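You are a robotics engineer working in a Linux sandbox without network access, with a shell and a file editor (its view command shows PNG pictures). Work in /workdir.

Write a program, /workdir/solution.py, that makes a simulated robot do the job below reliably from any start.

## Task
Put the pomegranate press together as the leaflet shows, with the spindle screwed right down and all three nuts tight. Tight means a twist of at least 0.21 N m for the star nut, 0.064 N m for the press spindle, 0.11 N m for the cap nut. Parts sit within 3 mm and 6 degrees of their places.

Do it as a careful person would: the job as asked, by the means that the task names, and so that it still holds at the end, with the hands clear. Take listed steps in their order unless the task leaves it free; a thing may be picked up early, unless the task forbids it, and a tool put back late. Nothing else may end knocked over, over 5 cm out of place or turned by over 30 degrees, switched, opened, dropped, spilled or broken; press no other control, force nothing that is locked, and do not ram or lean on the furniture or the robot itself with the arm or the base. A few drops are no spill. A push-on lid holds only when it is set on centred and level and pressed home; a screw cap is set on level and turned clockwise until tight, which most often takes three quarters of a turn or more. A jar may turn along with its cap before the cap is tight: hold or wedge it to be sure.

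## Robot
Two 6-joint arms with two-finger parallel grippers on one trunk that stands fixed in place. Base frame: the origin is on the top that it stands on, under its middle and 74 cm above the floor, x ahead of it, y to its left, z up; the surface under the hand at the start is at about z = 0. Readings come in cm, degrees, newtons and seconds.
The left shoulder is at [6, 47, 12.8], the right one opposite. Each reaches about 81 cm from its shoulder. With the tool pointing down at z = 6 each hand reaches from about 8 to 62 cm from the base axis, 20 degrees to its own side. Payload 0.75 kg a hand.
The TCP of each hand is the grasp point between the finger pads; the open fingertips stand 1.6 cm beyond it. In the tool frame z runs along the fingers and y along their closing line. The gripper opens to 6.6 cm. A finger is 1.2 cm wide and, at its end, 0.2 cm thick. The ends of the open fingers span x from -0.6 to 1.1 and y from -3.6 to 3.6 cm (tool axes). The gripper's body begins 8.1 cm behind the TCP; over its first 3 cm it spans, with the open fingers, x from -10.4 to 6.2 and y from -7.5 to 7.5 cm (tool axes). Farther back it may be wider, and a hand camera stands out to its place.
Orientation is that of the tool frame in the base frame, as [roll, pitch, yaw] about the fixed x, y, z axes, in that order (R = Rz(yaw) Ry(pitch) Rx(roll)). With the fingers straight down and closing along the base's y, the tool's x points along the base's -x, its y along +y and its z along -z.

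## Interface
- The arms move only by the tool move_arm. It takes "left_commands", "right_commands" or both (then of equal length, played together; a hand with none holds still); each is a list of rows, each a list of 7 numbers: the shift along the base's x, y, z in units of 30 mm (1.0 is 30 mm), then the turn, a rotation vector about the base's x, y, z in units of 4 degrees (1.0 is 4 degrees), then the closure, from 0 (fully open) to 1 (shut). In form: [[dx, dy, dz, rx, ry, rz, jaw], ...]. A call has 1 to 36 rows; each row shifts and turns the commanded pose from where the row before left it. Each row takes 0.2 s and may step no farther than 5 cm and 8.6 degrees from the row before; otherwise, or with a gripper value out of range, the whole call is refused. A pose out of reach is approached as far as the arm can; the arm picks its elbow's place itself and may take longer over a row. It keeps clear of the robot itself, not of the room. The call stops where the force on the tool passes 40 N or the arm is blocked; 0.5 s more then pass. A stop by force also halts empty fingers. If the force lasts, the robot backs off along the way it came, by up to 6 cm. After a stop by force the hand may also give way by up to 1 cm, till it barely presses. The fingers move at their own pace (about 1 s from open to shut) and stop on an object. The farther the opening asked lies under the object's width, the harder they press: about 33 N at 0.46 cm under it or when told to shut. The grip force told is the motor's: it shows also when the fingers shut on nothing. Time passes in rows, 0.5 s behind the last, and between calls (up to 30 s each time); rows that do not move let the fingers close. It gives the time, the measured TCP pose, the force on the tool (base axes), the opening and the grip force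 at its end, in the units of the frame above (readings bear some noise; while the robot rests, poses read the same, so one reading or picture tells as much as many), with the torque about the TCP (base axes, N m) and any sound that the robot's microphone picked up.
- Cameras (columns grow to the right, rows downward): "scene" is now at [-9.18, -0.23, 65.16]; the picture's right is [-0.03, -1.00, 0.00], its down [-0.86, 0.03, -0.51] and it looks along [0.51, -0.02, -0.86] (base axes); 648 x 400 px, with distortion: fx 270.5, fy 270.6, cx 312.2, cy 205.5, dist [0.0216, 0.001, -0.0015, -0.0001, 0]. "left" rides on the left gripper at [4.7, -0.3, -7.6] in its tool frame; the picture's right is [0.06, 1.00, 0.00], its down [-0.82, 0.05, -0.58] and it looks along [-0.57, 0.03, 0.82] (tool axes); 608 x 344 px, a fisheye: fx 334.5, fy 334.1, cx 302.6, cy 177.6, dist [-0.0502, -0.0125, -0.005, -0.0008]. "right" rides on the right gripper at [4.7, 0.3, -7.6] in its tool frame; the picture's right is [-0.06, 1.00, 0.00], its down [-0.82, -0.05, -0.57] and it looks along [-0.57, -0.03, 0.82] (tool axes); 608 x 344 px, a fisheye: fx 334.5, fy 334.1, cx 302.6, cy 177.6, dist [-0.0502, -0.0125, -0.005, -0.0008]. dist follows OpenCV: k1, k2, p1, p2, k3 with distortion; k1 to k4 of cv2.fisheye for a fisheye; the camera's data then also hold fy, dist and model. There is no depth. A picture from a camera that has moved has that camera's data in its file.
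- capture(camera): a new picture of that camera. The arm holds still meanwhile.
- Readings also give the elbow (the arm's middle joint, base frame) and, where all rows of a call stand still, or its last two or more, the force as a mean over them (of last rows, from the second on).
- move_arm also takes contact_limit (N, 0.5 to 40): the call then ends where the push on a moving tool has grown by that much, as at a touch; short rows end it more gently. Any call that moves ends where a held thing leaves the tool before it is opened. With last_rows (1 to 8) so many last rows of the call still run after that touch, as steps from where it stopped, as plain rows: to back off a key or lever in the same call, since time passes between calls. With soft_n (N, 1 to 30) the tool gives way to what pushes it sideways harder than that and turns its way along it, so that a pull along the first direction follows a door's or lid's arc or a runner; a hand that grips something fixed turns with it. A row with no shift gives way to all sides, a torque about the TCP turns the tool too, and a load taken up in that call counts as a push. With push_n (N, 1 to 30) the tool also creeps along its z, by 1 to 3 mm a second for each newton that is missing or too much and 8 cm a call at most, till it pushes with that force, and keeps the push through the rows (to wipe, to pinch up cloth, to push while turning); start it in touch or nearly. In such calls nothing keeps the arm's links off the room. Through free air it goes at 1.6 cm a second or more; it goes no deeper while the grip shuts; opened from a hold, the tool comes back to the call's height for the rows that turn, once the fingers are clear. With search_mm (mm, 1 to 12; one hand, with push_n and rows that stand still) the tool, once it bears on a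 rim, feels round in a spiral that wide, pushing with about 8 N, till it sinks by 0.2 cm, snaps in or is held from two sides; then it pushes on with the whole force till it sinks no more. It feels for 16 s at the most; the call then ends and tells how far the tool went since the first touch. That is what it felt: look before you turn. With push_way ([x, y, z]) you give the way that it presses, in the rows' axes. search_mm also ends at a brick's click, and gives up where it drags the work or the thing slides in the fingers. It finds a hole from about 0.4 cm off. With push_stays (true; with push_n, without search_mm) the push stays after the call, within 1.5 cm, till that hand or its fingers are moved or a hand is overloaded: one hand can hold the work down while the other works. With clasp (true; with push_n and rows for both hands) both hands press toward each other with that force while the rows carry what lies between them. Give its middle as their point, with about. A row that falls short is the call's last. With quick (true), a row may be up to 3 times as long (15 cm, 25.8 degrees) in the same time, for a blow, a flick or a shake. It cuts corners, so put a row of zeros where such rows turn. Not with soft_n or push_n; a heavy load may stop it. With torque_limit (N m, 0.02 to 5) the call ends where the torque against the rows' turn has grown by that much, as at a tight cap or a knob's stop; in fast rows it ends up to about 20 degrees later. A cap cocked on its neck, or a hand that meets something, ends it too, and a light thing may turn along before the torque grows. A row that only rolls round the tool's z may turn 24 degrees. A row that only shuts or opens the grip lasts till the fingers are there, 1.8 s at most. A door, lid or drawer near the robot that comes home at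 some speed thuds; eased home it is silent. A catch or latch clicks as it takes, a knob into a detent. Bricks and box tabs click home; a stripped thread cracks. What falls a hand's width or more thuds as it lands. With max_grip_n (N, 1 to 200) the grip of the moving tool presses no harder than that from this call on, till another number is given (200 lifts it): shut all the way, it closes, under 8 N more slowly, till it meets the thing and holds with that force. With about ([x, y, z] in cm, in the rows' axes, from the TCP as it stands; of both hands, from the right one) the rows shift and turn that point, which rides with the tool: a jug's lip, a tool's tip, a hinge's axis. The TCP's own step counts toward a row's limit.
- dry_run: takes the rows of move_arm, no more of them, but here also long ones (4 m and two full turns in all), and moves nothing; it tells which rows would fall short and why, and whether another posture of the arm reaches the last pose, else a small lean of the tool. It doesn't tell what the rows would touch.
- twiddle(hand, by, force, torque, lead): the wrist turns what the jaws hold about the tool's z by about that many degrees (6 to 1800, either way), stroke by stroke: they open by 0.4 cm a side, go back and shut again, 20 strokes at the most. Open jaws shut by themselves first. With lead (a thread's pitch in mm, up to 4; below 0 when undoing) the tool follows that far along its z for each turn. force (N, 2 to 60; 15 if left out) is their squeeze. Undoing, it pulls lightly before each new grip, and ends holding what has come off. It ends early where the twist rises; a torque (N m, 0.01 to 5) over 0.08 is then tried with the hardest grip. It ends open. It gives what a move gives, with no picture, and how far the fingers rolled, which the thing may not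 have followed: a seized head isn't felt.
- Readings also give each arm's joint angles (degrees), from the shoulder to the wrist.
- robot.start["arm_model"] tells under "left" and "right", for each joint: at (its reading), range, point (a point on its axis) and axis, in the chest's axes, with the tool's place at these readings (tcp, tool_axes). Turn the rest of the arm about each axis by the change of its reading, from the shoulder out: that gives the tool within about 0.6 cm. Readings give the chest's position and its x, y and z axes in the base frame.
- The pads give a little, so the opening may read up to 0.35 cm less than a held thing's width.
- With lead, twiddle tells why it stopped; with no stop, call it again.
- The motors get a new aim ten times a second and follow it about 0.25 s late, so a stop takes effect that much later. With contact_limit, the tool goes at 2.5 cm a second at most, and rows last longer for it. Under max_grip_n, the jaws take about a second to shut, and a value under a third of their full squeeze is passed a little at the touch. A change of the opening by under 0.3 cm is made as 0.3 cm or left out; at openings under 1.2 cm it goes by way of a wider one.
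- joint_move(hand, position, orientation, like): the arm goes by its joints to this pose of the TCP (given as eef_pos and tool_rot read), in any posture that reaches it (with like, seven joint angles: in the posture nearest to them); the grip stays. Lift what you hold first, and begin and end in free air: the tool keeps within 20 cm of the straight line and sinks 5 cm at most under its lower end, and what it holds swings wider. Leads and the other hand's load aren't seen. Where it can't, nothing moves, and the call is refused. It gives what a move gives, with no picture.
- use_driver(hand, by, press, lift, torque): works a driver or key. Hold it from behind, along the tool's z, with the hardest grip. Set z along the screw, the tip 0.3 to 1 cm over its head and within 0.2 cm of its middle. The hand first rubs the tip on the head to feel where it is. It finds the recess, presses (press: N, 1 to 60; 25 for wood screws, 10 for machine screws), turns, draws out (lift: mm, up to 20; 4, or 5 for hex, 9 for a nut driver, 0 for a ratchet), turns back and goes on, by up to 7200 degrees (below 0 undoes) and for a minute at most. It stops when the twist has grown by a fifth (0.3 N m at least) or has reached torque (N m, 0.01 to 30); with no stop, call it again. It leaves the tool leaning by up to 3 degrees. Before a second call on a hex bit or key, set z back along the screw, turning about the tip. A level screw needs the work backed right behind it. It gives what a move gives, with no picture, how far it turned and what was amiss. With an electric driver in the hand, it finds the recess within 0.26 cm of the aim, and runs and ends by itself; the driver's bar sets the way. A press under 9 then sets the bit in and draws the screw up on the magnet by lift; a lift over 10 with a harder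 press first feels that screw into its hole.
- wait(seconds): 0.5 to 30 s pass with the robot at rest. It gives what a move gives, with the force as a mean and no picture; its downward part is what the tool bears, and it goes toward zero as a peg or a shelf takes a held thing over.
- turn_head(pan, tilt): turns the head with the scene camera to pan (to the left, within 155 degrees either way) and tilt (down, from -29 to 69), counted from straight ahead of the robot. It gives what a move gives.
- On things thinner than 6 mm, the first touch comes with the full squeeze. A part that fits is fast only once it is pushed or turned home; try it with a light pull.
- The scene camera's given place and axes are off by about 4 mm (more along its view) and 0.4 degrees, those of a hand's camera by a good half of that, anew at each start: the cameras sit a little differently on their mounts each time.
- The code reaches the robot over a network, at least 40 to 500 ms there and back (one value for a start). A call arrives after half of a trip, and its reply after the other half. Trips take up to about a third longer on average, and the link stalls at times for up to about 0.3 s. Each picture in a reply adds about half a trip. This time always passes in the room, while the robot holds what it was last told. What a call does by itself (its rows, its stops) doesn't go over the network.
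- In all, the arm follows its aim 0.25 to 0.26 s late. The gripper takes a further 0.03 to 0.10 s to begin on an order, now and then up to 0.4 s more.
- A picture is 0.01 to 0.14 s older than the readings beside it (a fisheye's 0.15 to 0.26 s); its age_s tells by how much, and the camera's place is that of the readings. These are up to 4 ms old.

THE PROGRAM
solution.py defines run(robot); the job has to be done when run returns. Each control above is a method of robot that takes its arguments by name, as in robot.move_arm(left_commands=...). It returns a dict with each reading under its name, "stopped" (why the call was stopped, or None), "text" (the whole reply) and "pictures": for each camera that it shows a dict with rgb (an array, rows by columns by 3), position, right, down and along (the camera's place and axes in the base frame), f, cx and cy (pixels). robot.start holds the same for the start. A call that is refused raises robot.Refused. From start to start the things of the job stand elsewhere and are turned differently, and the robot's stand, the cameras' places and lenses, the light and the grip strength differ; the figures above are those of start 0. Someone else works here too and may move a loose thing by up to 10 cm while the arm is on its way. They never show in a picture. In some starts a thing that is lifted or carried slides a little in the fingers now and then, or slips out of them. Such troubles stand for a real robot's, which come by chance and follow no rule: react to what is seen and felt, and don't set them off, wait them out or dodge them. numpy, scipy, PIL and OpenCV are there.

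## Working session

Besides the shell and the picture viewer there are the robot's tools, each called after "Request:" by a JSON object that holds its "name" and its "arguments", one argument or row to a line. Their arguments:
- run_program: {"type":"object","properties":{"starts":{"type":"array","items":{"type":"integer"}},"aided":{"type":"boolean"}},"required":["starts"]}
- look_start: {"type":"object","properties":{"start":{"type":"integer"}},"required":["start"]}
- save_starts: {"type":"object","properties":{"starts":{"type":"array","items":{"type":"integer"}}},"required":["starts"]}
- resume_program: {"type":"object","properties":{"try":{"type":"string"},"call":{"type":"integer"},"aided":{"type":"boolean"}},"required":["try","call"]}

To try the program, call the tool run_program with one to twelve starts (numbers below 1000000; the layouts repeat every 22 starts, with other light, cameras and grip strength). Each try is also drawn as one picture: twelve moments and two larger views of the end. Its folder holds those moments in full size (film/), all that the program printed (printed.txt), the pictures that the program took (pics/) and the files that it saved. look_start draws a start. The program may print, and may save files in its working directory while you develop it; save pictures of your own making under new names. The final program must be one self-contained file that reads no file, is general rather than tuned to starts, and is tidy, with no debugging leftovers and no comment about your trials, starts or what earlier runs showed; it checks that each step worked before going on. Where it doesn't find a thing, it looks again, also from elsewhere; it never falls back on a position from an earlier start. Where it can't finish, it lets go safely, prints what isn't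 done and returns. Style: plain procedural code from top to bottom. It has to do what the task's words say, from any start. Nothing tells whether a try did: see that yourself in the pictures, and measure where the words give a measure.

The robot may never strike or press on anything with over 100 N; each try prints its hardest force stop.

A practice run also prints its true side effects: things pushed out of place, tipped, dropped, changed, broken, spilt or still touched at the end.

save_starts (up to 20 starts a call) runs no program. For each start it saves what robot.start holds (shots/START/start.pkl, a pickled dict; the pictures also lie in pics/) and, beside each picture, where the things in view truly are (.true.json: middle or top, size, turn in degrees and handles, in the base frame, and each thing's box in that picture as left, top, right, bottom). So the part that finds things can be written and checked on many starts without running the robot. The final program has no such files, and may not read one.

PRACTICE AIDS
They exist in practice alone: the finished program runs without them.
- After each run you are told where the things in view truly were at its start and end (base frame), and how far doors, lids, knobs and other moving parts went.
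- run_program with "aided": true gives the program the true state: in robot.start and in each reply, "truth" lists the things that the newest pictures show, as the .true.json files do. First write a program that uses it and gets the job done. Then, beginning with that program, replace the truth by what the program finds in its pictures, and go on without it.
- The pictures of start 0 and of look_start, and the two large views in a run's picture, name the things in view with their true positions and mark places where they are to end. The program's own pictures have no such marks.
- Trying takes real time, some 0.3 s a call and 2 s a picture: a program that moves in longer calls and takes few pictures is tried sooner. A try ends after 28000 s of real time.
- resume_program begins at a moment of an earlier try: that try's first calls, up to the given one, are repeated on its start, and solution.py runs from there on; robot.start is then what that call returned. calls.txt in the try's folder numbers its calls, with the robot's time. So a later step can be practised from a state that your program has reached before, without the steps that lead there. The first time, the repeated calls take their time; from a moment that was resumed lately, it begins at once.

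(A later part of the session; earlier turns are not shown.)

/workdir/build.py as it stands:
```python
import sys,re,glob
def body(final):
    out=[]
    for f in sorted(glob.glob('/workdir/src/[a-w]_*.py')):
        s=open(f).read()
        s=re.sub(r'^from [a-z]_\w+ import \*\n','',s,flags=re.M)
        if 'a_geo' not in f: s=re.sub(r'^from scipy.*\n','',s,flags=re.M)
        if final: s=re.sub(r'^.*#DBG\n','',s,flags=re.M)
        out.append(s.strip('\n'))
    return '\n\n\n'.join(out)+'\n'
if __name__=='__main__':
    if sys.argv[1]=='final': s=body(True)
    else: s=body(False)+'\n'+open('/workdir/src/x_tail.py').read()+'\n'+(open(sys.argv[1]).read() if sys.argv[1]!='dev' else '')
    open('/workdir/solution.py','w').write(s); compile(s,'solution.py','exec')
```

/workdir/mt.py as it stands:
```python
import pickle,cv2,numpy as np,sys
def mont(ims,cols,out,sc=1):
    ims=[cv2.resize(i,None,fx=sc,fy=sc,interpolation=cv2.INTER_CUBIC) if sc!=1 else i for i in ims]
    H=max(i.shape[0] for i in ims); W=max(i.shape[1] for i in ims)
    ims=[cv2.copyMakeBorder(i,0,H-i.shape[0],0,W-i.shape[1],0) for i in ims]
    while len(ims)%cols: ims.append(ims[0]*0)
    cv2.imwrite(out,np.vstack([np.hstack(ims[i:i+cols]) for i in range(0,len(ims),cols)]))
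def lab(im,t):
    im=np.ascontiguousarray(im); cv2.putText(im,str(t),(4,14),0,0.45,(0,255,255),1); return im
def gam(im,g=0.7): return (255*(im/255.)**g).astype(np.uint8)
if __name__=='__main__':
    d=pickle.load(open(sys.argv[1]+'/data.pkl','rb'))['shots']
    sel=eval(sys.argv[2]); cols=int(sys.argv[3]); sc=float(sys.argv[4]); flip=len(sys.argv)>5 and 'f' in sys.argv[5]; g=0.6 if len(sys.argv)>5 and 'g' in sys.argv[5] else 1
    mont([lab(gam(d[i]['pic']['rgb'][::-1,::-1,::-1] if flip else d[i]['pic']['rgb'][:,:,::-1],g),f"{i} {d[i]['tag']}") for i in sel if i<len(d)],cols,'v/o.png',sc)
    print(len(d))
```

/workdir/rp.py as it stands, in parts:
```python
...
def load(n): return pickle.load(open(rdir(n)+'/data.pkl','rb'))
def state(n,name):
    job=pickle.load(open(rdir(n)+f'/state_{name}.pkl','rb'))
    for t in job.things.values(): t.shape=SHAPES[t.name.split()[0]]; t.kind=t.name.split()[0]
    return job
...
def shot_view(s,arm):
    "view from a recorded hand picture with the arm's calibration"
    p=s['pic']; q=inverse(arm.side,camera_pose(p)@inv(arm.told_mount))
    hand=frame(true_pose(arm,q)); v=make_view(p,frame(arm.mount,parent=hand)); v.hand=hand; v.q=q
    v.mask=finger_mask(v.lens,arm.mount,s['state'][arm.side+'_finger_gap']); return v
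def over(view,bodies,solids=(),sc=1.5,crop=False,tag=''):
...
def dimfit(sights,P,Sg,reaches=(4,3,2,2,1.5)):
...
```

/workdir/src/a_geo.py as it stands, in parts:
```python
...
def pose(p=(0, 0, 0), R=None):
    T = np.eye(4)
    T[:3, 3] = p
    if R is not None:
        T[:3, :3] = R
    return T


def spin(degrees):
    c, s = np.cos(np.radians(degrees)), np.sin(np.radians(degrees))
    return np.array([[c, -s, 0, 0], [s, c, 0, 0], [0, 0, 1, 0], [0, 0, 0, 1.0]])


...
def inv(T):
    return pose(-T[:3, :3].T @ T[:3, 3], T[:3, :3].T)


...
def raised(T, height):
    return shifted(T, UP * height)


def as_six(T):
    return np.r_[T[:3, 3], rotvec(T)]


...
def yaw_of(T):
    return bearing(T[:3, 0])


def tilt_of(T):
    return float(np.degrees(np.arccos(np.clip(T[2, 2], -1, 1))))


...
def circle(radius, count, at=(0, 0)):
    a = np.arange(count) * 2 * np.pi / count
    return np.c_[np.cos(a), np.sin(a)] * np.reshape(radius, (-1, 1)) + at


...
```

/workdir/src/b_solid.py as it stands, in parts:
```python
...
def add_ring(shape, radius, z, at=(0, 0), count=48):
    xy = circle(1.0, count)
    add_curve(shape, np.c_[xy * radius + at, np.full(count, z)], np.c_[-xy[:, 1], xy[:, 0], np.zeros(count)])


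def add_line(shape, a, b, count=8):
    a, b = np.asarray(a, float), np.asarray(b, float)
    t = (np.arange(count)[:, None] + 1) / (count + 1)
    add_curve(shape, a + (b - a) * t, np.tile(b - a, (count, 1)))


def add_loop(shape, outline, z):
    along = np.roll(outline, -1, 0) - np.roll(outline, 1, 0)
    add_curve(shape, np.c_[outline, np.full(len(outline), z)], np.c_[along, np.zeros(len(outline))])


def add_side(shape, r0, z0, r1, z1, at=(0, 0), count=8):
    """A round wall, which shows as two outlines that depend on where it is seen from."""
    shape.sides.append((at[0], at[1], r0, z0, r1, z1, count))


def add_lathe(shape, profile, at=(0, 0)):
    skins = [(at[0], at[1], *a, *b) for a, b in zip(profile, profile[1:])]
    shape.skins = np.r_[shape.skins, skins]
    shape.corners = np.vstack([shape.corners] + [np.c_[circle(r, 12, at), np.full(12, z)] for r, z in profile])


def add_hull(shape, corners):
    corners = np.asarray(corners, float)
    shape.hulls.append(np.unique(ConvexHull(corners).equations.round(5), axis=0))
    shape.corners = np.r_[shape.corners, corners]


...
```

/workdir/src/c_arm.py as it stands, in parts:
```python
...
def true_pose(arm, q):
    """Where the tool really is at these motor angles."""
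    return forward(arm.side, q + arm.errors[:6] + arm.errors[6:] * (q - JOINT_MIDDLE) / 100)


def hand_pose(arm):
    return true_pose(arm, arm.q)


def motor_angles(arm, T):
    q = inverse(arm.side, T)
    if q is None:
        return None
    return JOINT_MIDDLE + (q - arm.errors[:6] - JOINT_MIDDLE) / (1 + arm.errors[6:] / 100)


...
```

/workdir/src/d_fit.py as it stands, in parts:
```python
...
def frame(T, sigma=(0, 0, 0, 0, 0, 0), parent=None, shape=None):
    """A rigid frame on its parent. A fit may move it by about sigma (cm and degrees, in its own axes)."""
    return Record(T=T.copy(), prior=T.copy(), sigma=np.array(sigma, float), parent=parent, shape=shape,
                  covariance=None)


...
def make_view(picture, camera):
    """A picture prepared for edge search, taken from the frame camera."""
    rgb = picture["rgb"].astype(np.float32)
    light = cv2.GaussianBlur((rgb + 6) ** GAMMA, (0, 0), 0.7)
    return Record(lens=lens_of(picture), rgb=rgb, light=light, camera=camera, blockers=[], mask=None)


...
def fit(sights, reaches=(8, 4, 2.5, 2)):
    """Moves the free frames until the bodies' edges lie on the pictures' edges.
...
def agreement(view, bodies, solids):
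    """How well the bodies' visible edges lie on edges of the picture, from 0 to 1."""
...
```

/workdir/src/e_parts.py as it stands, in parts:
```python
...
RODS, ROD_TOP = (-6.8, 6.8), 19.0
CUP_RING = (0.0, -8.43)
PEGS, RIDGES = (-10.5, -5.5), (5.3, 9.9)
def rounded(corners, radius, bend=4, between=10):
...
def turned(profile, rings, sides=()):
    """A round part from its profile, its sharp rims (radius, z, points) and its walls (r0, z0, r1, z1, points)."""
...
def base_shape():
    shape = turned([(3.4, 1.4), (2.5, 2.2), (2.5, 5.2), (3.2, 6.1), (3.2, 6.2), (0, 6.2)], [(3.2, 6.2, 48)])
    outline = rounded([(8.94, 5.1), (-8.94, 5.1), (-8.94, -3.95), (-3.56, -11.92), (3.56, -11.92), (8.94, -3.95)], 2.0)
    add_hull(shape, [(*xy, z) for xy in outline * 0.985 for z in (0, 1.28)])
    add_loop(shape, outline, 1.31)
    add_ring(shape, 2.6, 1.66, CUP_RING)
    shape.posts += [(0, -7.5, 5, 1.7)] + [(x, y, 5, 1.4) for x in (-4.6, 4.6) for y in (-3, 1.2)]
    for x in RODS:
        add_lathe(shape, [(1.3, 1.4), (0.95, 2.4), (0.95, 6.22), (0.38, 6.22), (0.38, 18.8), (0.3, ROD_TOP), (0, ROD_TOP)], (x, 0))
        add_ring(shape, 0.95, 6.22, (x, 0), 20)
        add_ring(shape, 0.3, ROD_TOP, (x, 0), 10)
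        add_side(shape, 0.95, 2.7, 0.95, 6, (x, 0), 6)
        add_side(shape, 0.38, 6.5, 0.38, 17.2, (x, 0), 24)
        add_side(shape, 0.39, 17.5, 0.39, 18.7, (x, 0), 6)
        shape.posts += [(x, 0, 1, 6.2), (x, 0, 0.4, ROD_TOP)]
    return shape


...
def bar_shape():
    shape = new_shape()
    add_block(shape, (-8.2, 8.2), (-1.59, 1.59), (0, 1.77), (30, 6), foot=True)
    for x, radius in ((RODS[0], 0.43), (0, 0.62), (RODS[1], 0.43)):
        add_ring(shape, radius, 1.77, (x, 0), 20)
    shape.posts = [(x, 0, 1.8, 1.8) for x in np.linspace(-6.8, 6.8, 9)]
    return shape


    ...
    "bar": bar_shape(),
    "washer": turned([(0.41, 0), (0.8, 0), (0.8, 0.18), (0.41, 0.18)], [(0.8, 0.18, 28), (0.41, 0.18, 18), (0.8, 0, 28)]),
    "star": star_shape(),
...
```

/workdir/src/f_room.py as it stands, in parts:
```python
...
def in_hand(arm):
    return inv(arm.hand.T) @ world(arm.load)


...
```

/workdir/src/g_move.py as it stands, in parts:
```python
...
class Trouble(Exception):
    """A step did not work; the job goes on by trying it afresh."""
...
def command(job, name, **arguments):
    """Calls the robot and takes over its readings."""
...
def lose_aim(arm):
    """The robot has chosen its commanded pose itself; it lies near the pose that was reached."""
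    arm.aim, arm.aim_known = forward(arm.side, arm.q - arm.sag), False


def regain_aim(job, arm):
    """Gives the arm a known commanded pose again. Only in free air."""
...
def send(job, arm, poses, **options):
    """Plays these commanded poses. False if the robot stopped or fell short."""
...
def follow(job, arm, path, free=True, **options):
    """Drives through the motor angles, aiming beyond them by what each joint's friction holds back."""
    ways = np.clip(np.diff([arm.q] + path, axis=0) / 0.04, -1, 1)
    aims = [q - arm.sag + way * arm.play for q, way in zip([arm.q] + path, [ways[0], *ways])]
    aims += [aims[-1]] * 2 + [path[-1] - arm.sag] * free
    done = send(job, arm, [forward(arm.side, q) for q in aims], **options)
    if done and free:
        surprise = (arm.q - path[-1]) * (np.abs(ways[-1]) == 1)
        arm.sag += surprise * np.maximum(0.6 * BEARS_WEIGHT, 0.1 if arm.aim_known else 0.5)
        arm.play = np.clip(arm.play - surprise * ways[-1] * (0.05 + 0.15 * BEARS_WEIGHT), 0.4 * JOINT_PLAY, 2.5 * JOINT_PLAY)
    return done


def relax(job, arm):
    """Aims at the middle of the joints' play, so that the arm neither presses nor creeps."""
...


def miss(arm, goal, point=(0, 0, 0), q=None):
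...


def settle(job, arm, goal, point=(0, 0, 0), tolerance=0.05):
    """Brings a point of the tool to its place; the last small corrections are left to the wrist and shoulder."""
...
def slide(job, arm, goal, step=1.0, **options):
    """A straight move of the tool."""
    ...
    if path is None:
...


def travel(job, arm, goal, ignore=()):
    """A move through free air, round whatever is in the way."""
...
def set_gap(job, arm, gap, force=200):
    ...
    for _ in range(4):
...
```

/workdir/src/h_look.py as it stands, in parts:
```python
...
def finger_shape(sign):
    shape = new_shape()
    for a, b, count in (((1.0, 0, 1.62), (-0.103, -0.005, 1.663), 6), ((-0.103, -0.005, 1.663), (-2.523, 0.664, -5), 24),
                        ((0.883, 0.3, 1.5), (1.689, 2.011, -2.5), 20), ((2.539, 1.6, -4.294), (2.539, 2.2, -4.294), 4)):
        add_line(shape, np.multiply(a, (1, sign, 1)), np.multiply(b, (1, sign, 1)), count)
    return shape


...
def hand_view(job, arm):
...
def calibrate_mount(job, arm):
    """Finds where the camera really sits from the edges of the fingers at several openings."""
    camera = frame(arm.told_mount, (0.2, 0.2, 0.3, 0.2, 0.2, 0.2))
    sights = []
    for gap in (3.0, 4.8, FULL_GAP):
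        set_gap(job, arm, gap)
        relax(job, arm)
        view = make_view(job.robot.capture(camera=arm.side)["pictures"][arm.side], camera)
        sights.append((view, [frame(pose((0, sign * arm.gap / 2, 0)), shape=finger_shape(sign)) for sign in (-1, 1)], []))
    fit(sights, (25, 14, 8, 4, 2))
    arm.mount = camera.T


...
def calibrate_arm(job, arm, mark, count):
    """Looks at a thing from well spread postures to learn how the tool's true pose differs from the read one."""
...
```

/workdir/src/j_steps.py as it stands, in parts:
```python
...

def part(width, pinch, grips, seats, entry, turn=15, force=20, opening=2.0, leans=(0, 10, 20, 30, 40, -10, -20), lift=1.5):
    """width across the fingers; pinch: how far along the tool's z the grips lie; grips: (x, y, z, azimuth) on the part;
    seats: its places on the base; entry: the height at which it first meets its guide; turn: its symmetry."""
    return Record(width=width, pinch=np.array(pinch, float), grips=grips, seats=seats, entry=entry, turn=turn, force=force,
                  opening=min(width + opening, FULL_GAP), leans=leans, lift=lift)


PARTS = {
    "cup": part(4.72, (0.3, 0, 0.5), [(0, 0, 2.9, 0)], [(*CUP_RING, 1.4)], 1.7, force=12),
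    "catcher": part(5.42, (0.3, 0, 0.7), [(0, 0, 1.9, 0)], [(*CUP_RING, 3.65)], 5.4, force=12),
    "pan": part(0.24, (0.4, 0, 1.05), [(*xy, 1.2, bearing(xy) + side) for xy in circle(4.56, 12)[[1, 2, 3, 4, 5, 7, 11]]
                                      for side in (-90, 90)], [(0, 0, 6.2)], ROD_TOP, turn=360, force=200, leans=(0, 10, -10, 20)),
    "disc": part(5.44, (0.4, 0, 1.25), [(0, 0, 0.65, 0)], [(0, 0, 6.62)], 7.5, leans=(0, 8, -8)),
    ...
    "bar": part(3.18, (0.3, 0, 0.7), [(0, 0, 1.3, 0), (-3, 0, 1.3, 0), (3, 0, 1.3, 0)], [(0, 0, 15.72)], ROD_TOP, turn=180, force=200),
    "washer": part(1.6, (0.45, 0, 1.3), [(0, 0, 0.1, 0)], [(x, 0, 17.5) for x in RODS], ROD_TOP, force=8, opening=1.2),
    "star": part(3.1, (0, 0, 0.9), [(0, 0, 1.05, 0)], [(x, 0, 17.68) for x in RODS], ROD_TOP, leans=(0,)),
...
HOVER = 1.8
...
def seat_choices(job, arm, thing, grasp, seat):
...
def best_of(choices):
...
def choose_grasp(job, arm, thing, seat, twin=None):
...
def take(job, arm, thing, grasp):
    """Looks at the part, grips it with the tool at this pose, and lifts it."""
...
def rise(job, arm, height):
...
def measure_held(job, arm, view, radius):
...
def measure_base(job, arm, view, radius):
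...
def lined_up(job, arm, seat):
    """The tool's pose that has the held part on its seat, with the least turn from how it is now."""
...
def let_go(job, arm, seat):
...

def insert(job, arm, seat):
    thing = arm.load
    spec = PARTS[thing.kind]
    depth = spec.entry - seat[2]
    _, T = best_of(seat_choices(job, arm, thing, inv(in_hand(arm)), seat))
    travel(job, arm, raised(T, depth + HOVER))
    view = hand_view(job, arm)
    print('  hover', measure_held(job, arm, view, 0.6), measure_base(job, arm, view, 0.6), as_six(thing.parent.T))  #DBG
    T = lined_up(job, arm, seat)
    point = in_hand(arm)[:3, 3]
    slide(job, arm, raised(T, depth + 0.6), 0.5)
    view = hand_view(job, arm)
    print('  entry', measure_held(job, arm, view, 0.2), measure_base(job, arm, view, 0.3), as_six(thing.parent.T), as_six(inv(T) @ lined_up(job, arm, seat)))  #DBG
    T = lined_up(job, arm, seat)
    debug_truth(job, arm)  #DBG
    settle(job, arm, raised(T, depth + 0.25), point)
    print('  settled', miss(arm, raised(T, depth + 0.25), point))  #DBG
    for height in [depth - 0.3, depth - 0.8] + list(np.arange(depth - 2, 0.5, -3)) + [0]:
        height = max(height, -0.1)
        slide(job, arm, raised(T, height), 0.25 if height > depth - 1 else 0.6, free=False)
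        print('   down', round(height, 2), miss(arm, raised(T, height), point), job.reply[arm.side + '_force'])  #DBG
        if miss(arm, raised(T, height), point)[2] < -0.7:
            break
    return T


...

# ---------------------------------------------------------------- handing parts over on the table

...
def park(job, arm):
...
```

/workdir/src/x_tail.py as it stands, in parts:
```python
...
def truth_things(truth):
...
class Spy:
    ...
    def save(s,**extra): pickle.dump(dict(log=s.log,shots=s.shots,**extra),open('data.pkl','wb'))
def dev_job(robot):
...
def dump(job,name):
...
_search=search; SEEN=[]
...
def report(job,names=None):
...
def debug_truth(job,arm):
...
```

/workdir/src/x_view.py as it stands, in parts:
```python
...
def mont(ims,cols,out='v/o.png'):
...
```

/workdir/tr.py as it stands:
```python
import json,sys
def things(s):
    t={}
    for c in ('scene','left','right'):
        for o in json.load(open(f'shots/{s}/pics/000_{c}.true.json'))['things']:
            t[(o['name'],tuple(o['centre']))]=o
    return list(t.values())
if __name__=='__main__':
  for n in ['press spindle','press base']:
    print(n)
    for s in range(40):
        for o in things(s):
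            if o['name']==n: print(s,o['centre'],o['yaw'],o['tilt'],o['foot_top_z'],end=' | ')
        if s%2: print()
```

View /workdir/start0/pics/000_scene.png

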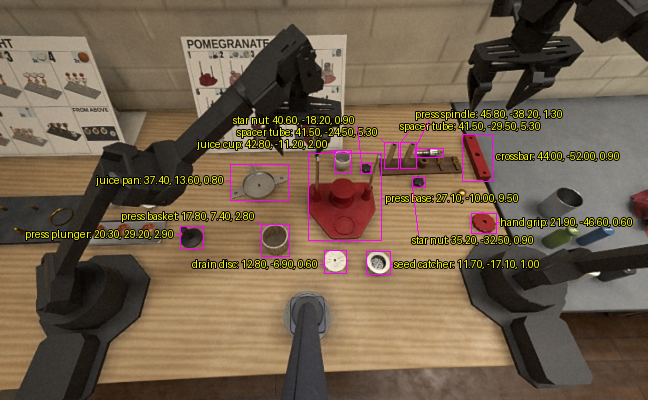

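```bash
cd /workdir && python - <<'E'
import re
s=open('src/h_look.py').read()
old=s[s.index("    for a, b, count in (((1.0, 0, 1.62)"):s.index("        add_line(shape, np.multiply(a")]
new="""    for a, b, count in (((1.0, -0.009, 1.699), (-0.133, -0.02, 1.686), 6), ((-0.133, -0.02, 1.686), (-2.572, 0.661, -5), 24),
                        ((0.881, 0.323, 1.5), (1.682, 2.027, -2.5), 20), ((2.559, 1.6, -4.332), (2.559, 2.2, -4.332), 4)):
"""
s=s.replace(old,new).replace("(0.2, 0.2, 0.3, 0.2, 0.2, 0.2)","(0.17, 0.17, 0.3, 0.17, 0.17, 0.17)")
open('src/h_look.py','w').write(s)
E
cat > t2.py <<'E'
from rp import *
def mkbase(P):
    g=Record(**P)
    shape = turned([(3.4, 1.4), (2.5, 2.2), (2.5, 5.2), (g.pr, g.pz-.1), (g.pr, g.pz), (0, g.pz)], [(g.pr, g.pz, 48)])
    outline = rounded([(g.w, g.b), (-g.w, g.b), (-g.w, g.m), (-g.n, g.f), (g.n, g.f), (g.w, g.m)], g.cr)
    add_hull(shape, [(*xy, z) for xy in outline * 0.985 for z in (0, 1.28)])
    add_loop(shape, outline, g.oz)
    add_ring(shape, g.rr, g.rz, (0,g.ry))
    for x in (-g.X,g.X):
        add_lathe(shape, [(1.3, 1.4), (g.sr, 2.4), (g.sr, g.sz), (g.r, g.sz), (g.r, g.top-.2), (g.tr, g.top), (0, g.top)], (x, 0))
        add_ring(shape, g.sr, g.sz, (x, 0), 20)
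        add_ring(shape, g.tr, g.top, (x, 0), 10)
        add_side(shape, g.sr, 2.7, g.sr, 6, (x, 0), 6)
        add_side(shape, g.r, 6.5, g.r, 17.2, (x, 0), 24)
        add_side(shape, g.r2, 17.5, g.r2, 18.7, (x, 0), 6)
    return shape
P=dict(pr=3.2,pz=6.2,w=8.94,b=5.1,m=-3.95,n=3.56,f=-11.92,cr=2.0,oz=1.31,rr=2.6,rz=1.66,ry=-8.43,X=6.8,sr=.95,sz=6.22,r=.38,r2=.39,top=19.0,tr=.28)
sights=[]
for r,st in (((15,4),'cal'),((15,14),'cal'),((15,17),'cal')):
    D=load(r); job=state(r,st); R=job.arms['right']
    sh=[s for s in D['shots'] if s['cam']=='right']
    cam=frame(R.told_mount,(.17,.17,.3,.17,.17,.17)); ss=[]
    for s in sh[:3]:
        g=s['state']['right_finger_gap']; ss.append((make_view(s['pic'],cam),[frame(pose((0,k*g/2,0)),shape=finger_shape(k)) for k in(-1,1)],[]))
    fit(ss,(25,14,8,4,2)); print(as_six(inv(R.mount)@cam.T))
    for s in sh[3:10]:
        v=shot_view(s,R); b=frame(job.things['base'].T,(2,2,1,3,3,3),shape=mkbase(P)); b.make=mkbase
        m=_search(v,b,[b],[],1.0)
        if m>.3: sights.append((v,[b],[]))
print(len(sights),np.mean([agreement(*s) for s in sights]))
S={k:.15 for k in P}; S['X']=.001; S['pz']=.001
dimfit(sights,P,S,(3,2,2,1.5))
print(np.mean([agreement(*s) for s in sights]))
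mont([over(*s,sc=1.5) for s in sights[::5][:4]],2,'v/o.png')
E
time python t2.py
```

```text
[-0.01  0.02  0.01  0.04  0.04 -0.02]Traceback (most recent call last):
  File "/workdir/t2.py", line 28, in <module>
    m=_search(v,b,[b],[],1.0)
      ^^^^^^^
NameError: name '_search' is not defined. Did you mean: 'search'?

real	0m0.596s
user	0m0.657s
sys	0m0.069s
```

```bash
cd /workdir && echo "plain_search=_search" >> rp.py && sed -i 's/m=_search/m=plain_search/' t2.py && time python t2.py
```

```text
[-0.01  0.02  0.01  0.04  0.04 -0.02]
[-0.01  0.01  0.01  0.01  0.06 -0.02]
[-0.    0.02  0.02  0.08  0.   -0.02]
21 0.44782776856510575
{'pr': '3.188~0.004', 'pz': '6.200~0.001', 'w': '8.952~0.007', 'b': '5.095~0.013', 'm': '-3.981~0.022', 'n': '3.579~0.016', 'f': '-11.901~0.012', 'cr': '1.988~0.048', 'oz': '1.345~0.007', 'rr': '2.604~0.005', 'rz': '1.696~0.008', 'ry': '-8.404~0.010', 'X': '6.800~0.001', 'sr': '0.989~0.003', 'sz': '6.231~0.007', 'r': '0.393~0.002', 'r2': '0.400~0.005', 'top': '18.991~0.019', 'tr': '0.280~0.009'}
0.4589502988639359
real	0m3.320s
user	0m5.008s
sys	0m0.231s
```

View /workdir/v/o.png

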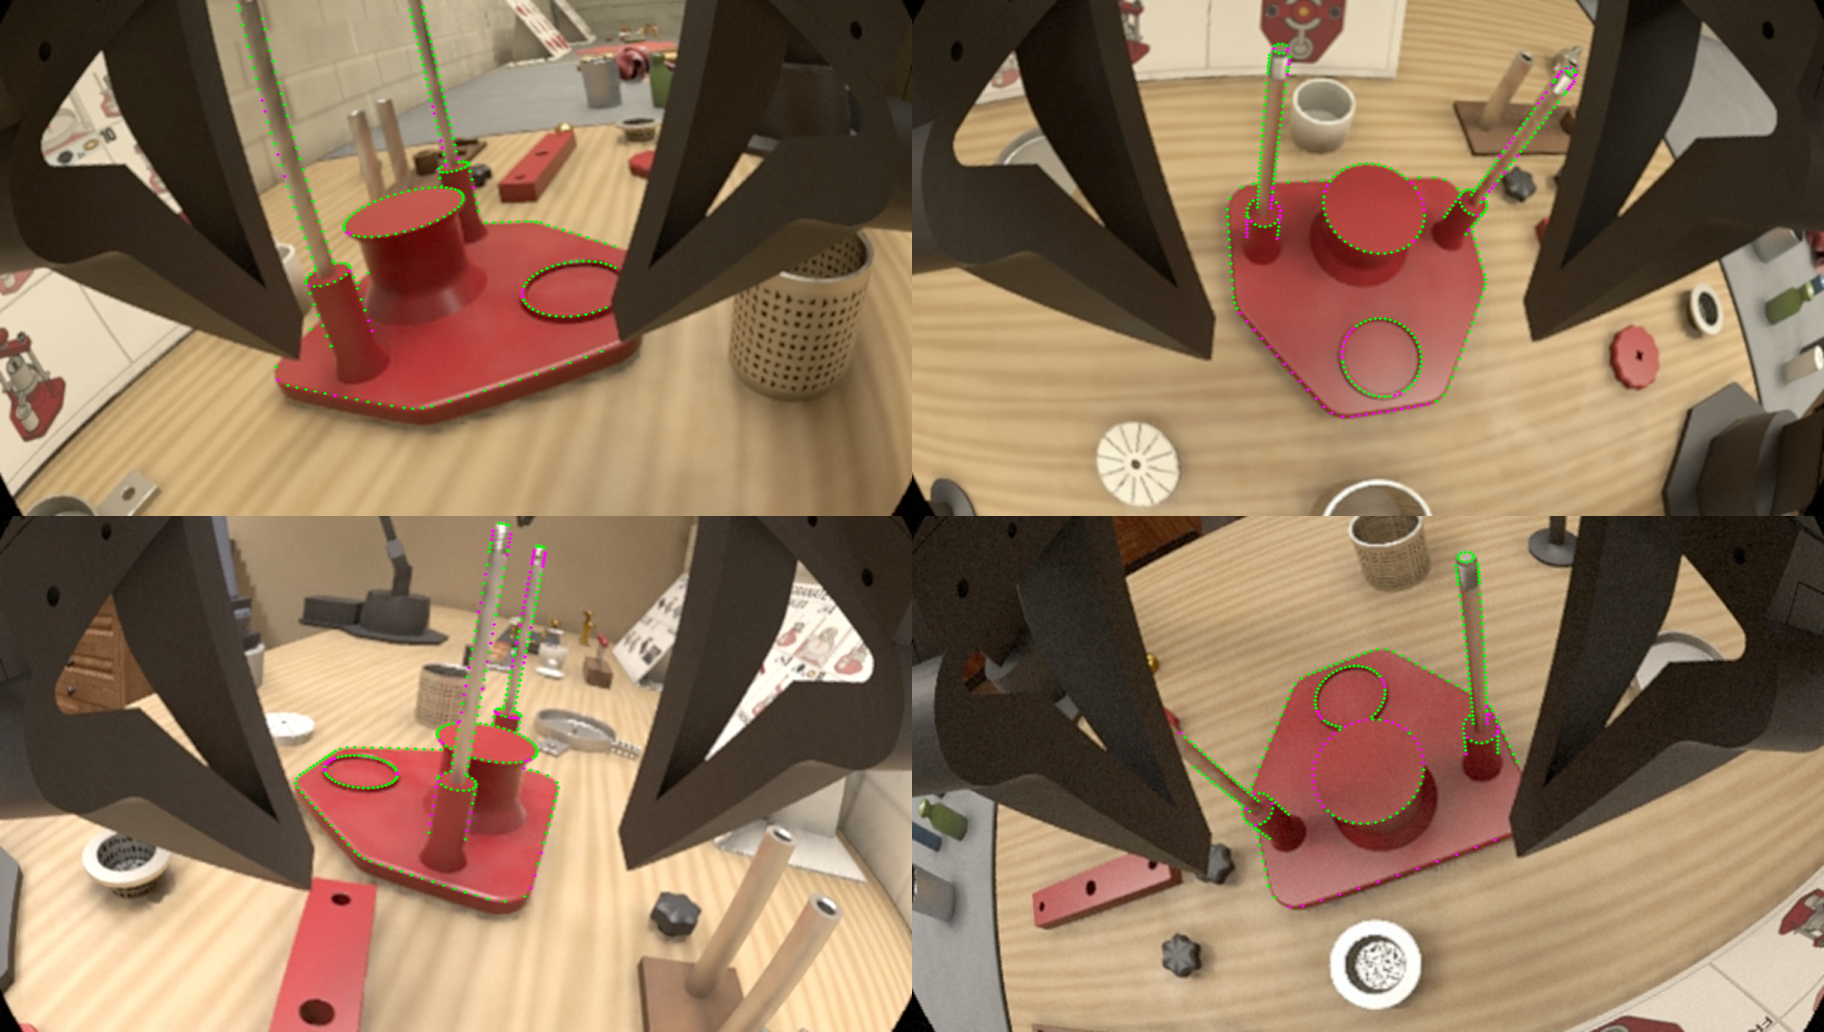

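```bash
cd /workdir && python - <<'E'
s=open('src/e_parts.py').read()
def rep(a,b):
    global s
    assert a in s,a
    s=s.replace(a,b)
rep("CUP_RING = (0.0, -8.43)","CUP_RING = (0.0, -8.4)")
rep("rounded([(8.94, 5.1), (-8.94, 5.1), (-8.94, -3.95), (-3.56, -11.92), (3.56, -11.92), (8.94, -3.95)], 2.0)","rounded([(8.96, 5.1), (-8.96, 5.1), (-8.96, -3.98), (-3.58, -11.91), (3.58, -11.91), (8.96, -3.98)], 2.0)")
rep("add_loop(shape, outline, 1.31)","add_loop(shape, outline, 1.345)")
rep("2.6, 1.66, CUP_RING","2.6, 1.7, CUP_RING")
rep("[(1.3, 1.4), (0.95, 2.4), (0.95, 6.22), (0.38, 6.22), (0.38, 18.8), (0.3, ROD_TOP), (0, ROD_TOP)]","[(1.3, 1.4), (1, 2.4), (1, 6.2), (0.39, 6.2), (0.39, 18.8), (0.27, ROD_TOP), (0, ROD_TOP)]")
rep("add_ring(shape, 0.95, 6.22,","add_ring(shape, 1, 6.21,")
rep("add_ring(shape, 0.3, ROD_TOP","add_ring(shape, 0.27, ROD_TOP")
rep("add_side(shape, 0.95, 2.7, 0.95, 6,","add_side(shape, 1, 2.7, 1, 6,")
rep("0.38, 6.5, 0.38, 17.2","0.395, 6.5, 0.395, 17.2")
rep("0.39, 17.5, 0.39, 18.7","0.4, 17.5, 0.4, 18.7")
rep("(-1.59, 1.59), (0, 1.77)","(-1.6, 1.6), (0, 1.8)")
rep("((RODS[0], 0.43), (0, 0.62), (RODS[1], 0.43))","((RODS[0], 0.475), (0, 0.68), (RODS[1], 0.475))")
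rep("add_ring(shape, radius, 1.77,","add_ring(shape, radius, 1.8,")
rep('turned([(0.41, 0), (0.8, 0), (0.8, 0.18), (0.41, 0.18)], [(0.8, 0.18, 28), (0.41, 0.18, 18), (0.8, 0, 28)])','turned([(0.44, 0), (0.8, 0), (0.8, 0.18), (0.44, 0.18)], [(0.8, 0.18, 28), (0.44, 0.18, 18), (0.8, 0, 28)])')
open('src/e_parts.py','w').write(s)

s=open('src/g_move.py').read()
rep("""    ways = np.clip(np.diff([arm.q] + path, axis=0) / 0.04, -1, 1)
""","""    ways = np.clip(np.diff([arm.q] + path, axis=0) / 0.04, -1, 1)
    for k in range(1, len(ways)):
        ways[k] = np.where(ways[k] == 0, ways[k - 1], ways[k])
""")
open('src/g_move.py','w').write(s)

s=open('src/j_steps.py').read()
a=s.index("def insert(job"); b=s.index("# ---------------------------------------------------------------- handing parts")
s=s[:a]+'''def height_over(arm, T):
    """How far the held part is above the place that it has with the tool at T."""
    return -miss(arm, T, in_hand(arm)[:3, 3])[2]


def wiggle(job, arm, T, heights, radius, twist=0.0):
    """Goes from one height over T to another while the wrist swings the held part round in a rosette."""
    point, t = in_hand(arm)[:3, 3], np.linspace(0, 1, 32)
    offsets = np.c_[circle(radius * np.sin(np.pi * t ** 0.6), 32)[np.arange(32) * 4 % 32] * 0, np.zeros(32)]
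    swing = radius * np.sin(np.pi * t) ** 0.7
    offsets = np.c_[swing * np.cos(7.5 * np.pi * t), swing * np.sin(7.5 * np.pi * t), twist * np.sin(4 * np.pi * t)]
    first, last = (motor_angles(arm, raised(T, height)) for height in heights)
    if first is None or last is None:
        raise Trouble("a part's place is out of reach")
    J = np.array([-miss(arm, true_pose(arm, last), point, last + 0.1 * np.eye(6)[j])[[0, 1, 5]] for j in (3, 4, 5)]).T / 0.1
    path = np.linspace(first, last, 32)
    path[:, 3:] += np.clip(np.linalg.solve(J, offsets.T).T, -20, 20)
    follow(job, arm, list(path), free=False)


def lower(job, arm, T, height, twist):
    """Takes the held part down to a height over its place, feeling round where it catches. False if it stays caught."""
    for radius in (0, 0.2, 0.35, 0.55):
        if radius:
            wiggle(job, arm, T, (height + 0.1, height - 0.1), radius, twist * radius / 0.2)
        else:
            slide(job, arm, raised(T, height), 0.4, free=False)
        print('   down', round(height, 2), radius, round(height_over(arm, T), 2), miss(arm, T, in_hand(arm)[:3, 3])[:2], job.reply[arm.side + '_force'])  #DBG
        if height_over(arm, T) < height + 0.45:
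            return True
    return False


def line_up(job, arm, seat):
    """Brings the held part just over its guide. Gives the tool's pose with the part on its seat."""
    thing = arm.load
    depth = PARTS[thing.kind].entry - seat[2]
    view = hand_view(job, arm)
    print('  hover', round(measure_held(job, arm, view, 0.6), 2), round(measure_base(job, arm, view, 0.6), 2), as_six(thing.parent.T))  #DBG
    T = lined_up(job, arm, seat)
    slide(job, arm, raised(T, depth + 0.6), 0.5)
    view = hand_view(job, arm)
    print('  entry', round(measure_held(job, arm, view, 0.2), 2), round(measure_base(job, arm, view, 0.3), 2), as_six(thing.parent.T), as_six(inv(T) @ lined_up(job, arm, seat)))  #DBG
    T = lined_up(job, arm, seat)
    debug_truth(job, arm)  #DBG
    settle(job, arm, raised(T, depth + 0.3), in_hand(arm)[:3, 3])
    return T


def carry_over(job, arm, seat):
    _, T = best_of(seat_choices(job, arm, arm.load, inv(in_hand(arm)), seat))
    travel(job, arm, raised(T, PARTS[arm.load.kind].entry - seat[2] + HOVER))


def insert(job, arm, seat):
    spec = PARTS[arm.load.kind]
    depth, twist = spec.entry - seat[2], 0.0 if spec.turn == 15 else 1.2
    carry_over(job, arm, seat)
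    for _ in range(3):
        T = line_up(job, arm, seat)
        wiggle(job, arm, T, (depth + 0.3, max(depth - 0.5, -0.2)), 0.12, twist)
        print('   wiggled', round(height_over(arm, T) - depth, 2))  #DBG
        stages = [*np.arange(depth - 0.9, spec.rest + 0.5, -1.6), spec.rest - 0.3]
        if all(lower(job, arm, T, height, twist) for height in stages):
            return
        rise(job, arm, depth + HOVER - height_over(arm, T))
    raise Trouble(f"{arm.load.name} does not go into its place")


def put_on(job, arm, seat):
    insert(job, arm, seat)
    let_go(job, arm, seat)
    rise(job, arm, 3)


'''+s[b:]
s=s.replace("""    offsets = np.c_[circle(radius * np.sin(np.pi * t ** 0.6), 32)[np.arange(32) * 4 % 32] * 0, np.zeros(32)]\n""","")
rep("leans=(0, 10, 20, 30, 40, -10, -20), lift=1.5):","leans=(0, 10, 20, 30, 40, -10, -20), lift=1.5,\n         rest=0.0):")
rep("leans=leans, lift=lift)","leans=leans, lift=lift, rest=rest)")
rep("ROD_TOP, force=8, opening=1.2)","ROD_TOP, force=200, opening=1.2, rest=0.5)")
open('src/j_steps.py','w').write(s)
E
cat > e3.py <<'E'
def say(job,tag):
    R=job.arms['right']; r=job.reply
    print('   ',tag,'z',round(hand_pose(R)[2,3],2),'q6',round(R.q[5]),'gap',R.gap,'F',r['right_force'],'M',r['right_ft_torque'],r['stopped'],'|',' '.join(l for l in r['text'].split('\n') if not l.startswith(('time','left_','right_','chest','head')))[:400])
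def truly(job,kind):
    job.robot.capture(camera='right'); T=truth_things(job.robot.truth); 
    print('    true',[(n,P[:3,3]-job.things['base'].T[:3,3],round(tilt_of(P),1),round(yaw_of(P))) for n,P in T.items() if n.split()[0]==kind and P[2,3]>10])
def screw(job,R,seat,lead,torque):
    thing=R.load; spec=PARTS[thing.kind]; depth=spec.entry-seat[2]
    ch=[(s-abs(motor_angles(R,T)[5]+120)/60,T) for s,T in seat_choices(job,R,thing,inv(in_hand(R)),seat) if s>0]
    travel(job,R,raised(best_of(ch)[1],depth+HOVER))
    T=line_up(job,R,seat)
    wiggle(job,R,T,(depth+.3,depth-.6),.12); say(job,'wiggled %.2f'%(height_over(R,T)-depth))
    wiggle(job,R,T,(depth-.8,depth-1.0),.2); say(job,'wiggled %.2f'%(height_over(R,T)-depth)); truly(job,thing.kind)
    for k in range(2):
        send(job,R,[R.aim@spin(8*i) for i in range(1,16)]); say(job,'turned %.2f'%(height_over(R,T)-depth)); truly(job,thing.kind)
    relax(job,R); let_go(job,R,seat)
    send(job,R,[R.aim@spin(-8*i) for i in range(1,20)]); truly(job,thing.kind)
    for k in range(5):
        command(job,'twiddle',hand='right',by=720 if k<2 else 1800,force=15,torque=torque,lead=lead); lose_aim(R); say(job,'twiddle'); txt=job.reply['text']; truly(job,thing.kind)
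        if job.reply['stopped'] or 'twist' in txt: break
    set_gap(job,R,spec.opening); rise(job,R,4)
def run(robot):
    robot=Spy(robot); job=dev_job(robot); R=job.arms['right']; L=job.arms['left']
    try:
        for a in (L,R): regain_aim(job,a)
        park(job,L); calibrate_mount(job,R); calibrate_arm(job,R,job.things['base'],7); dump(job,'cal')
        for n,k in (('tube 1',0),('tube 2',1),('bar',0),('washer 1',0),('washer 2',1),('star 1',0),('star 2',1),('spindle',0)):
            thing=job.things[n]; seat=PARTS[thing.kind].seats[k]; robot.tag=n
            score,T=choose_grasp(job,R,thing,seat); print(n,score)
            if score<0: break
            take(job,R,thing,T)
            if thing.kind in('star','spindle'): screw(job,R,seat,1.25 if thing.kind=='star' else 3,.25 if thing.kind=='star' else .08)
            else: put_on(job,R,seat)
            dump(job,n)
        report(job)
    finally: robot.save()
E
python build.py e3.py && grep -A22 '^17' v/truth.txt | head -30; python -c "
import tr
for o in tr.things(17): print(o)" | cut -c1-200 | head -40
```

```text
17 [-17.1, 52.3]
    crossbar [34.8, -39.5, 0.9] [16.4, 3.2, 1.8] -88.0 0 [0.0, 1.8]
    drain disc [37.7, 29.1, 0.6] [5.5, 5.5, 1.2] 152.0 0 [0.0, 1.2]
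    hand grip [22.6, -32.5, 0.6] [5.7, 5.7, 1.2] -131.0 0 [0.0, 1.2]
    juice cup [55.1, -22.6, 2.0] [4.8, 4.8, 4.0] 33.0 0 [0.0, 4.0]
    juice pan [36.6, 8.6, 0.8] [16.4, 12.5, 1.6] 53.0 0 [0.0, 1.6]
    press base [32.1, -15.0, 9.5] [18.0, 17.2, 19.0] -90.0 0 [0.0, 19.0]
    press basket [14.1, -7.4, 2.8] [6.3, 6.1, 5.5] 9.0 0 [0.0, 5.5]
    press plunger [17.8, 7.1, 2.9] [5.4, 5.4, 5.8] -91.0 0 [0.0, 5.8]
    press spindle [49.6, -40.7, 4.9] [2.6, 2.6, 8.2] -96.0 0 [0.8, 9.0]
    seed catcher [45.5, -18.4, 1.0] [5.4, 5.4, 2.0] 102.0 0 [0.0, 2.0]
    spacer tube [50.2, -35.2, 5.3] [1.6, 1.6, 9.1] -96.0 0 [0.8, 9.9]
    spacer tube [50.7, -30.2, 5.3] [1.6, 1.6, 9.1] -96.0 0 [0.8, 9.9]
    star nut [35.7, -27.8, 0.9] [3.1, 3.1, 1.8] 95.0 0 [0.0, 1.8]
    star nut [41.7, -31.8, 0.9] [3.1, 3.1, 1.8] 79.0 0 [0.0, 1.8]
    washer [48.6, -50.5, 1.7] [1.6, 1.6, 0.2] -96.0 0 [1.6, 1.8]
    washer [49.0, -46.0, 1.7] [1.6, 1.6, 0.2] -96.0 0 [1.6, 1.8]
18 [-10.9, 57.6]
    crossbar [46.7, -6.1, 0.9] [16.4, 3.2, 1.8] 115.0 0 [0.0, 1.8]
    drain disc [30.4, 27.5, 0.6] [5.5, 5.5, 1.2] 94.0 0 [0.0, 1.2]
    hand grip [20.9, -45.6, 0.6] [5.7, 5.7, 1.2] -127.0 0 [0.0, 1.2]
    juice cup [26.2, -24.3, 2.0] [4.8, 4.8, 4.0] 99.0 0 [0.0, 4.0]
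    juice pan [45.0, 13.3, 0.8] [16.4, 12.5, 1.6] 95.0 0 [0.0, 1.6]
{'name': 'press base', 'centre': [32.1, -15.0, 9.5], 'size': [18.0, 17.2, 19.0], 'yaw': -90.0, 'tilt': 0, 'foot_top_z': [0.0, 19.0], 'box': [419, -98, 641, 117]}
{'name': 'juice cup', 'centre': [55.1, -22.6, 2.0], 'size': [4.8, 4.8, 4.0], 'yaw': 33.0, 'tilt': 0, 'foot_top_z': [0.0, 4.0]}
{'name': 'seed catcher', 'centre': [45.5, -18.4, 1.0], 'size': [5.4, 5.4, 2.0], 'yaw': 102.0, 'tilt': 0, 'foot_top_z': [0.0, 2.0], 'box': [476, 86, 518, 133]}
{'name': 'juice pan', 'centre': [36.6, 8.6, 0.8], 'size': [16.4, 12.5, 1.6], 'yaw': 53.0, 'tilt': 0, 'foot_top_z': [0.0, 1.6], 'box': [574, -1, 640, 114]}
{'name': 'drain disc', 'centre': [37.7, 29.1, 0.6], 'size': [5.5, 5.5, 1.2], 'yaw': 152.0, 'tilt': 0, 'foot_top_z': [0.0, 1.2]}
{'name': 'press basket', 'centre': [14.1, -7.4, 2.8], 'size': [6.3, 6.1, 5.5], 'yaw': 9.0, 'tilt': 0, 'foot_top_z': [0.0, 5.5], 'box': [523, -104, 576, -56]}
{'name': 'press plunger', 'centre': [17.8, 7.1, 2.9], 'size': [5.4, 5.4, 5.8], 'yaw': -91.0, 'tilt': 0, 'foot_top_z': [0.0, 5.8]}
{'name': 'spacer tube', 'centre': [50.7, -30.2, 5.3], 'size': [1.6, 1.6, 9.1], 'yaw': -96.0, 'tilt': 0, 'foot_top_z': [0.8, 9.9], 'box': [394, 143, 430, 204]}
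{'name': 'spacer tube', 'centre': [50.2, -35.2, 5.3], 'size': [1.6, 1.6, 9.1], 'yaw': -96.0, 'tilt': 0, 'foot_top_z': [0.8, 9.9], 'box': [351, 141, 380, 203]}
{'name': 'crossbar', 'centre': [34.8, -39.5, 0.9], 'size': [16.4, 3.2, 1.8], 'yaw': -88.0, 'tilt': 0, 'foot_top_z': [0.0, 1.8], 'box': [220, -10, 403, 41]}
{'name': 'washer', 'centre': [49.0, -46.0, 1.7], 'size': [1.6, 1.6, 0.2], 'yaw': -96.0, 'tilt': 0, 'foot_top_z': [1.6, 1.8], 'box': [252, 141, 267, 154]}
{'name': 'washer', 'centre': [48.6, -50.5, 1.7], 'size': [1.6, 1.6, 0.2], 'yaw': -96.0, 'tilt': 0, 'foot_top_z': [1.6, 1.8], 'box': [213, 140, 227, 154]}
{'name': 'hand grip', 'centre': [22.6, -32.5, 0.6], 'size': [5.7, 5.7, 1.2], 'yaw': -131.0, 'tilt': 0, 'foot_top_z': [0.0, 1.2], 'box': [341, -125, 414, -70]}
{'name': 'star nut', 'centre': [41.7, -31.8, 0.9], 'size': [3.1, 3.1, 1.8], 'yaw': 79.0, 'tilt': 0, 'foot_top_z': [0.0, 1.8], 'box': [375, 58, 407, 91]}
{'name': 'star nut', 'centre': [35.7, -27.8, 0.9], 'size': [3.1, 3.1, 1.8], 'yaw': 95.0, 'tilt': 0, 'foot_top_z': [0.0, 1.8], 'box': [411, 2, 447, 39]}
{'name': 'press spindle', 'centre': [49.6, -40.7, 4.9], 'size': [2.6, 2.6, 8.2], 'yaw': -96.0, 'tilt': 0, 'foot_top_z': [0.8, 9.0], 'box': [295, 149, 323, 191]}
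```

Request:
{"name": "run_program", "arguments": {
  "starts": [17],
  "aided": true
}}

```text
start 17: the program crashed; ended at 494 s after 179 calls; force stops 2, the hardest at 41 N; side effects: none; picture: runs/016_start17/film.png
truly, at the start (base frame, cm): press base middle [32.1, -15.0, 9.5], turned -90.0 degrees; juice cup middle [55.1, -22.6, 2.0], turned 33.0 degrees; seed catcher middle [45.5, -18.4, 1.0], turned 102.0 degrees; juice pan middle [36.6, 8.6, 0.8], turned 53.0 degrees; drain disc middle [37.7, 29.1, 0.6], turned 152.0 degrees; press basket middle [14.1, -7.4, 2.8], turned 9.0 degrees; press plunger middle [17.8, 7.1, 2.9], turned -91.0 degrees; spacer tube middle [50.7, -30.2, 5.3], turned -96.0 degrees; spacer tube middle [50.2, -35.2, 5.3], turned -96.0 degrees; crossbar middle [34.8, -39.5, 0.9], turned -88.0 degrees; washer middle [49.0, -46.0, 1.7], turned -96.0 degrees; washer middle [48.6, -50.5, 1.7], turned -96.0 degrees; hand grip middle [22.6, -32.5, 0.6], turned -131.0 degrees; star nut middle [41.7, -31.8, 0.9], turned 79.0 degrees; star nut middle [35.7, -27.8, 0.9], turned 95.0 degrees; press spindle middle [49.6, -40.7, 4.9], turned -96.0 degrees
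truly, at the end (base frame, cm): press base middle [30.9, -14.1, 9.5], turned -95.0 degrees; juice cup middle [55.1, -22.6, 2.0], turned 33.0 degrees; seed catcher middle [45.5, -18.4, 1.0], turned 102.0 degrees; juice pan middle [36.6, 8.6, 0.8], turned 53.0 degrees; drain disc middle [37.7, 29.1, 0.6], turned 152.0 degrees; press basket middle [14.1, -7.4, 2.8], turned 9.0 degrees; press plunger middle [17.8, 7.1, 2.9], turned -91.0 degrees; spacer tube middle [35.0, -7.7, 10.7], turned -49.0 degrees; spacer tube middle [33.7, -21.2, 10.7], turned 16.0 degrees; crossbar middle [34.3, -14.4, 16.2], turned -96.0 degrees; washer middle [33.6, -10.7, 17.2], turned 102.0 degrees; hand grip middle [22.6, -32.5, 0.6], turned -131.0 degrees; star nut middle [41.7, -31.8, 0.9], turned 79.0 degrees; star nut middle [35.7, -27.8, 0.9], turned 95.0 degrees; press spindle middle [49.5, -40.7, 4.9], turned -96.0 degrees; cap nut middle [14.0, -32.7, 0.9], turned -106.0 degrees
095607106026907
  at grasp 0.45 [-0.14  0.1  -0.21] [ 0.02  0.07  0.22  0.1  -0.07 -0.37]
  gap 1.43 33.1
  hover 0.42 0.23 [ 0.47 -0.01  1.31  0.2  -0.14 -0.28]
  entry 0.44 0.29 [ 0.45 -0.02  1.36  0.25 -0.26 -0.35] [ 0.08 -0.04  0.12 -0.12  0.16 -0.13]
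  est-true (mid) [-0.36  0.18  0.28] tilt 0.2 1.0 yaw 1.3
   wiggled 0.23
   down 0.2 0 1.14 [ 0.04 -0.27] [1.3, 0.1, 12.8]
   down 0.2 0.2 1.14 [ 0.04 -0.26] [1.6, 2.4, 11.7]
   down 0.2 0.35 1.12 [ 0.04 -0.25] [1.5, 2.4, 11.4]
   down 0.2 0.55 1.1 [ 0.16 -0.26] [0.1, 2.7, 10.2]
147 move_arm STOP stopped in row 7 (right hand): the held thing left the tool; the commanded pose is now the measured one | 
  hover 0.0 0.3 [ 0.45 -0.02  1.36  0.25 -0.26 -0.35]
  entry 0.0 0.32 [ 0.45 -0.02  1.36  0.25 -0.26 -0.35] [-0.39  0.03  0.06  0.1  -0.01  0.09]
  est-true (mid) [-2.86  1.12  2.6 ] tilt 0.5 180.0 yaw 223.7
   wiggled 0.76
159 move_arm STOP stopped in row 7 (right hand): the force on the tool passed its limit at 41 N (the readings are from after the stop); the commanded pose is now the measured one | 
   down 0.2 0 2.3 [-0.   -0.04] [3.5, 3.9, 3.2]
   down 0.2 0.2 2.29 [-0.07 -0.14] [1.8, 0.4, 20.4]
   down 0.2 0.35 2.3 [-0.09 -0.2 ] [-2.0, -2.7, 10.6]
   down 0.2 0.55 1.6 [-0.23 -0.5 ] [3.1, 4.4, 11.8]
  hover 0.0 0.3 [ 0.45 -0.02  1.36  0.25 -0.26 -0.35]
  entry 0.0 0.31 [ 0.45 -0.02  1.36  0.25 -0.26 -0.35] [-0.05 -0.01  0.04  0.08  0.02  0.22]
  est-true (mid) [-3.17  1.45  2.69] tilt 0.7 180.0 yaw 224.5
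174 move_arm STOP stopped in row 4 (right hand): the force on the tool passed its limit at 40 N (the readings are from after the stop); the commanded pose is now the measured one | 
   wiggled 0.85
   down 0.2 0 2.29 [0.07 0.15] [-0.7, -6.7, 39.2]
   down 0.2 0.2 2.3 [0.12 0.2 ] [-2.2, -7.0, 22.1]
   down 0.2 0.35 2.28 [0.15 0.15] [-3.0, -8.5, 17.8]
   down 0.2 0.55 2.14 [0.38 0.09] [-6.3, -9.0, 19.8]
Traceback (most recent call last):
  File "solution.py", line 1512, in run
    else: put_on(job,R,seat)
          ~~~~~~^^^^^^^^^^^^
  File "solution.py", line 1332, in put_on
    insert(job, arm, seat)
    ~~~~~~^^^^^^^^^^^^^^^^
  File "solution.py", line 1328, in insert
    raise Trouble(f"{arm.load.name} does not go into its place")
<run_path>.Trouble: washer 1 does not go into its place
```

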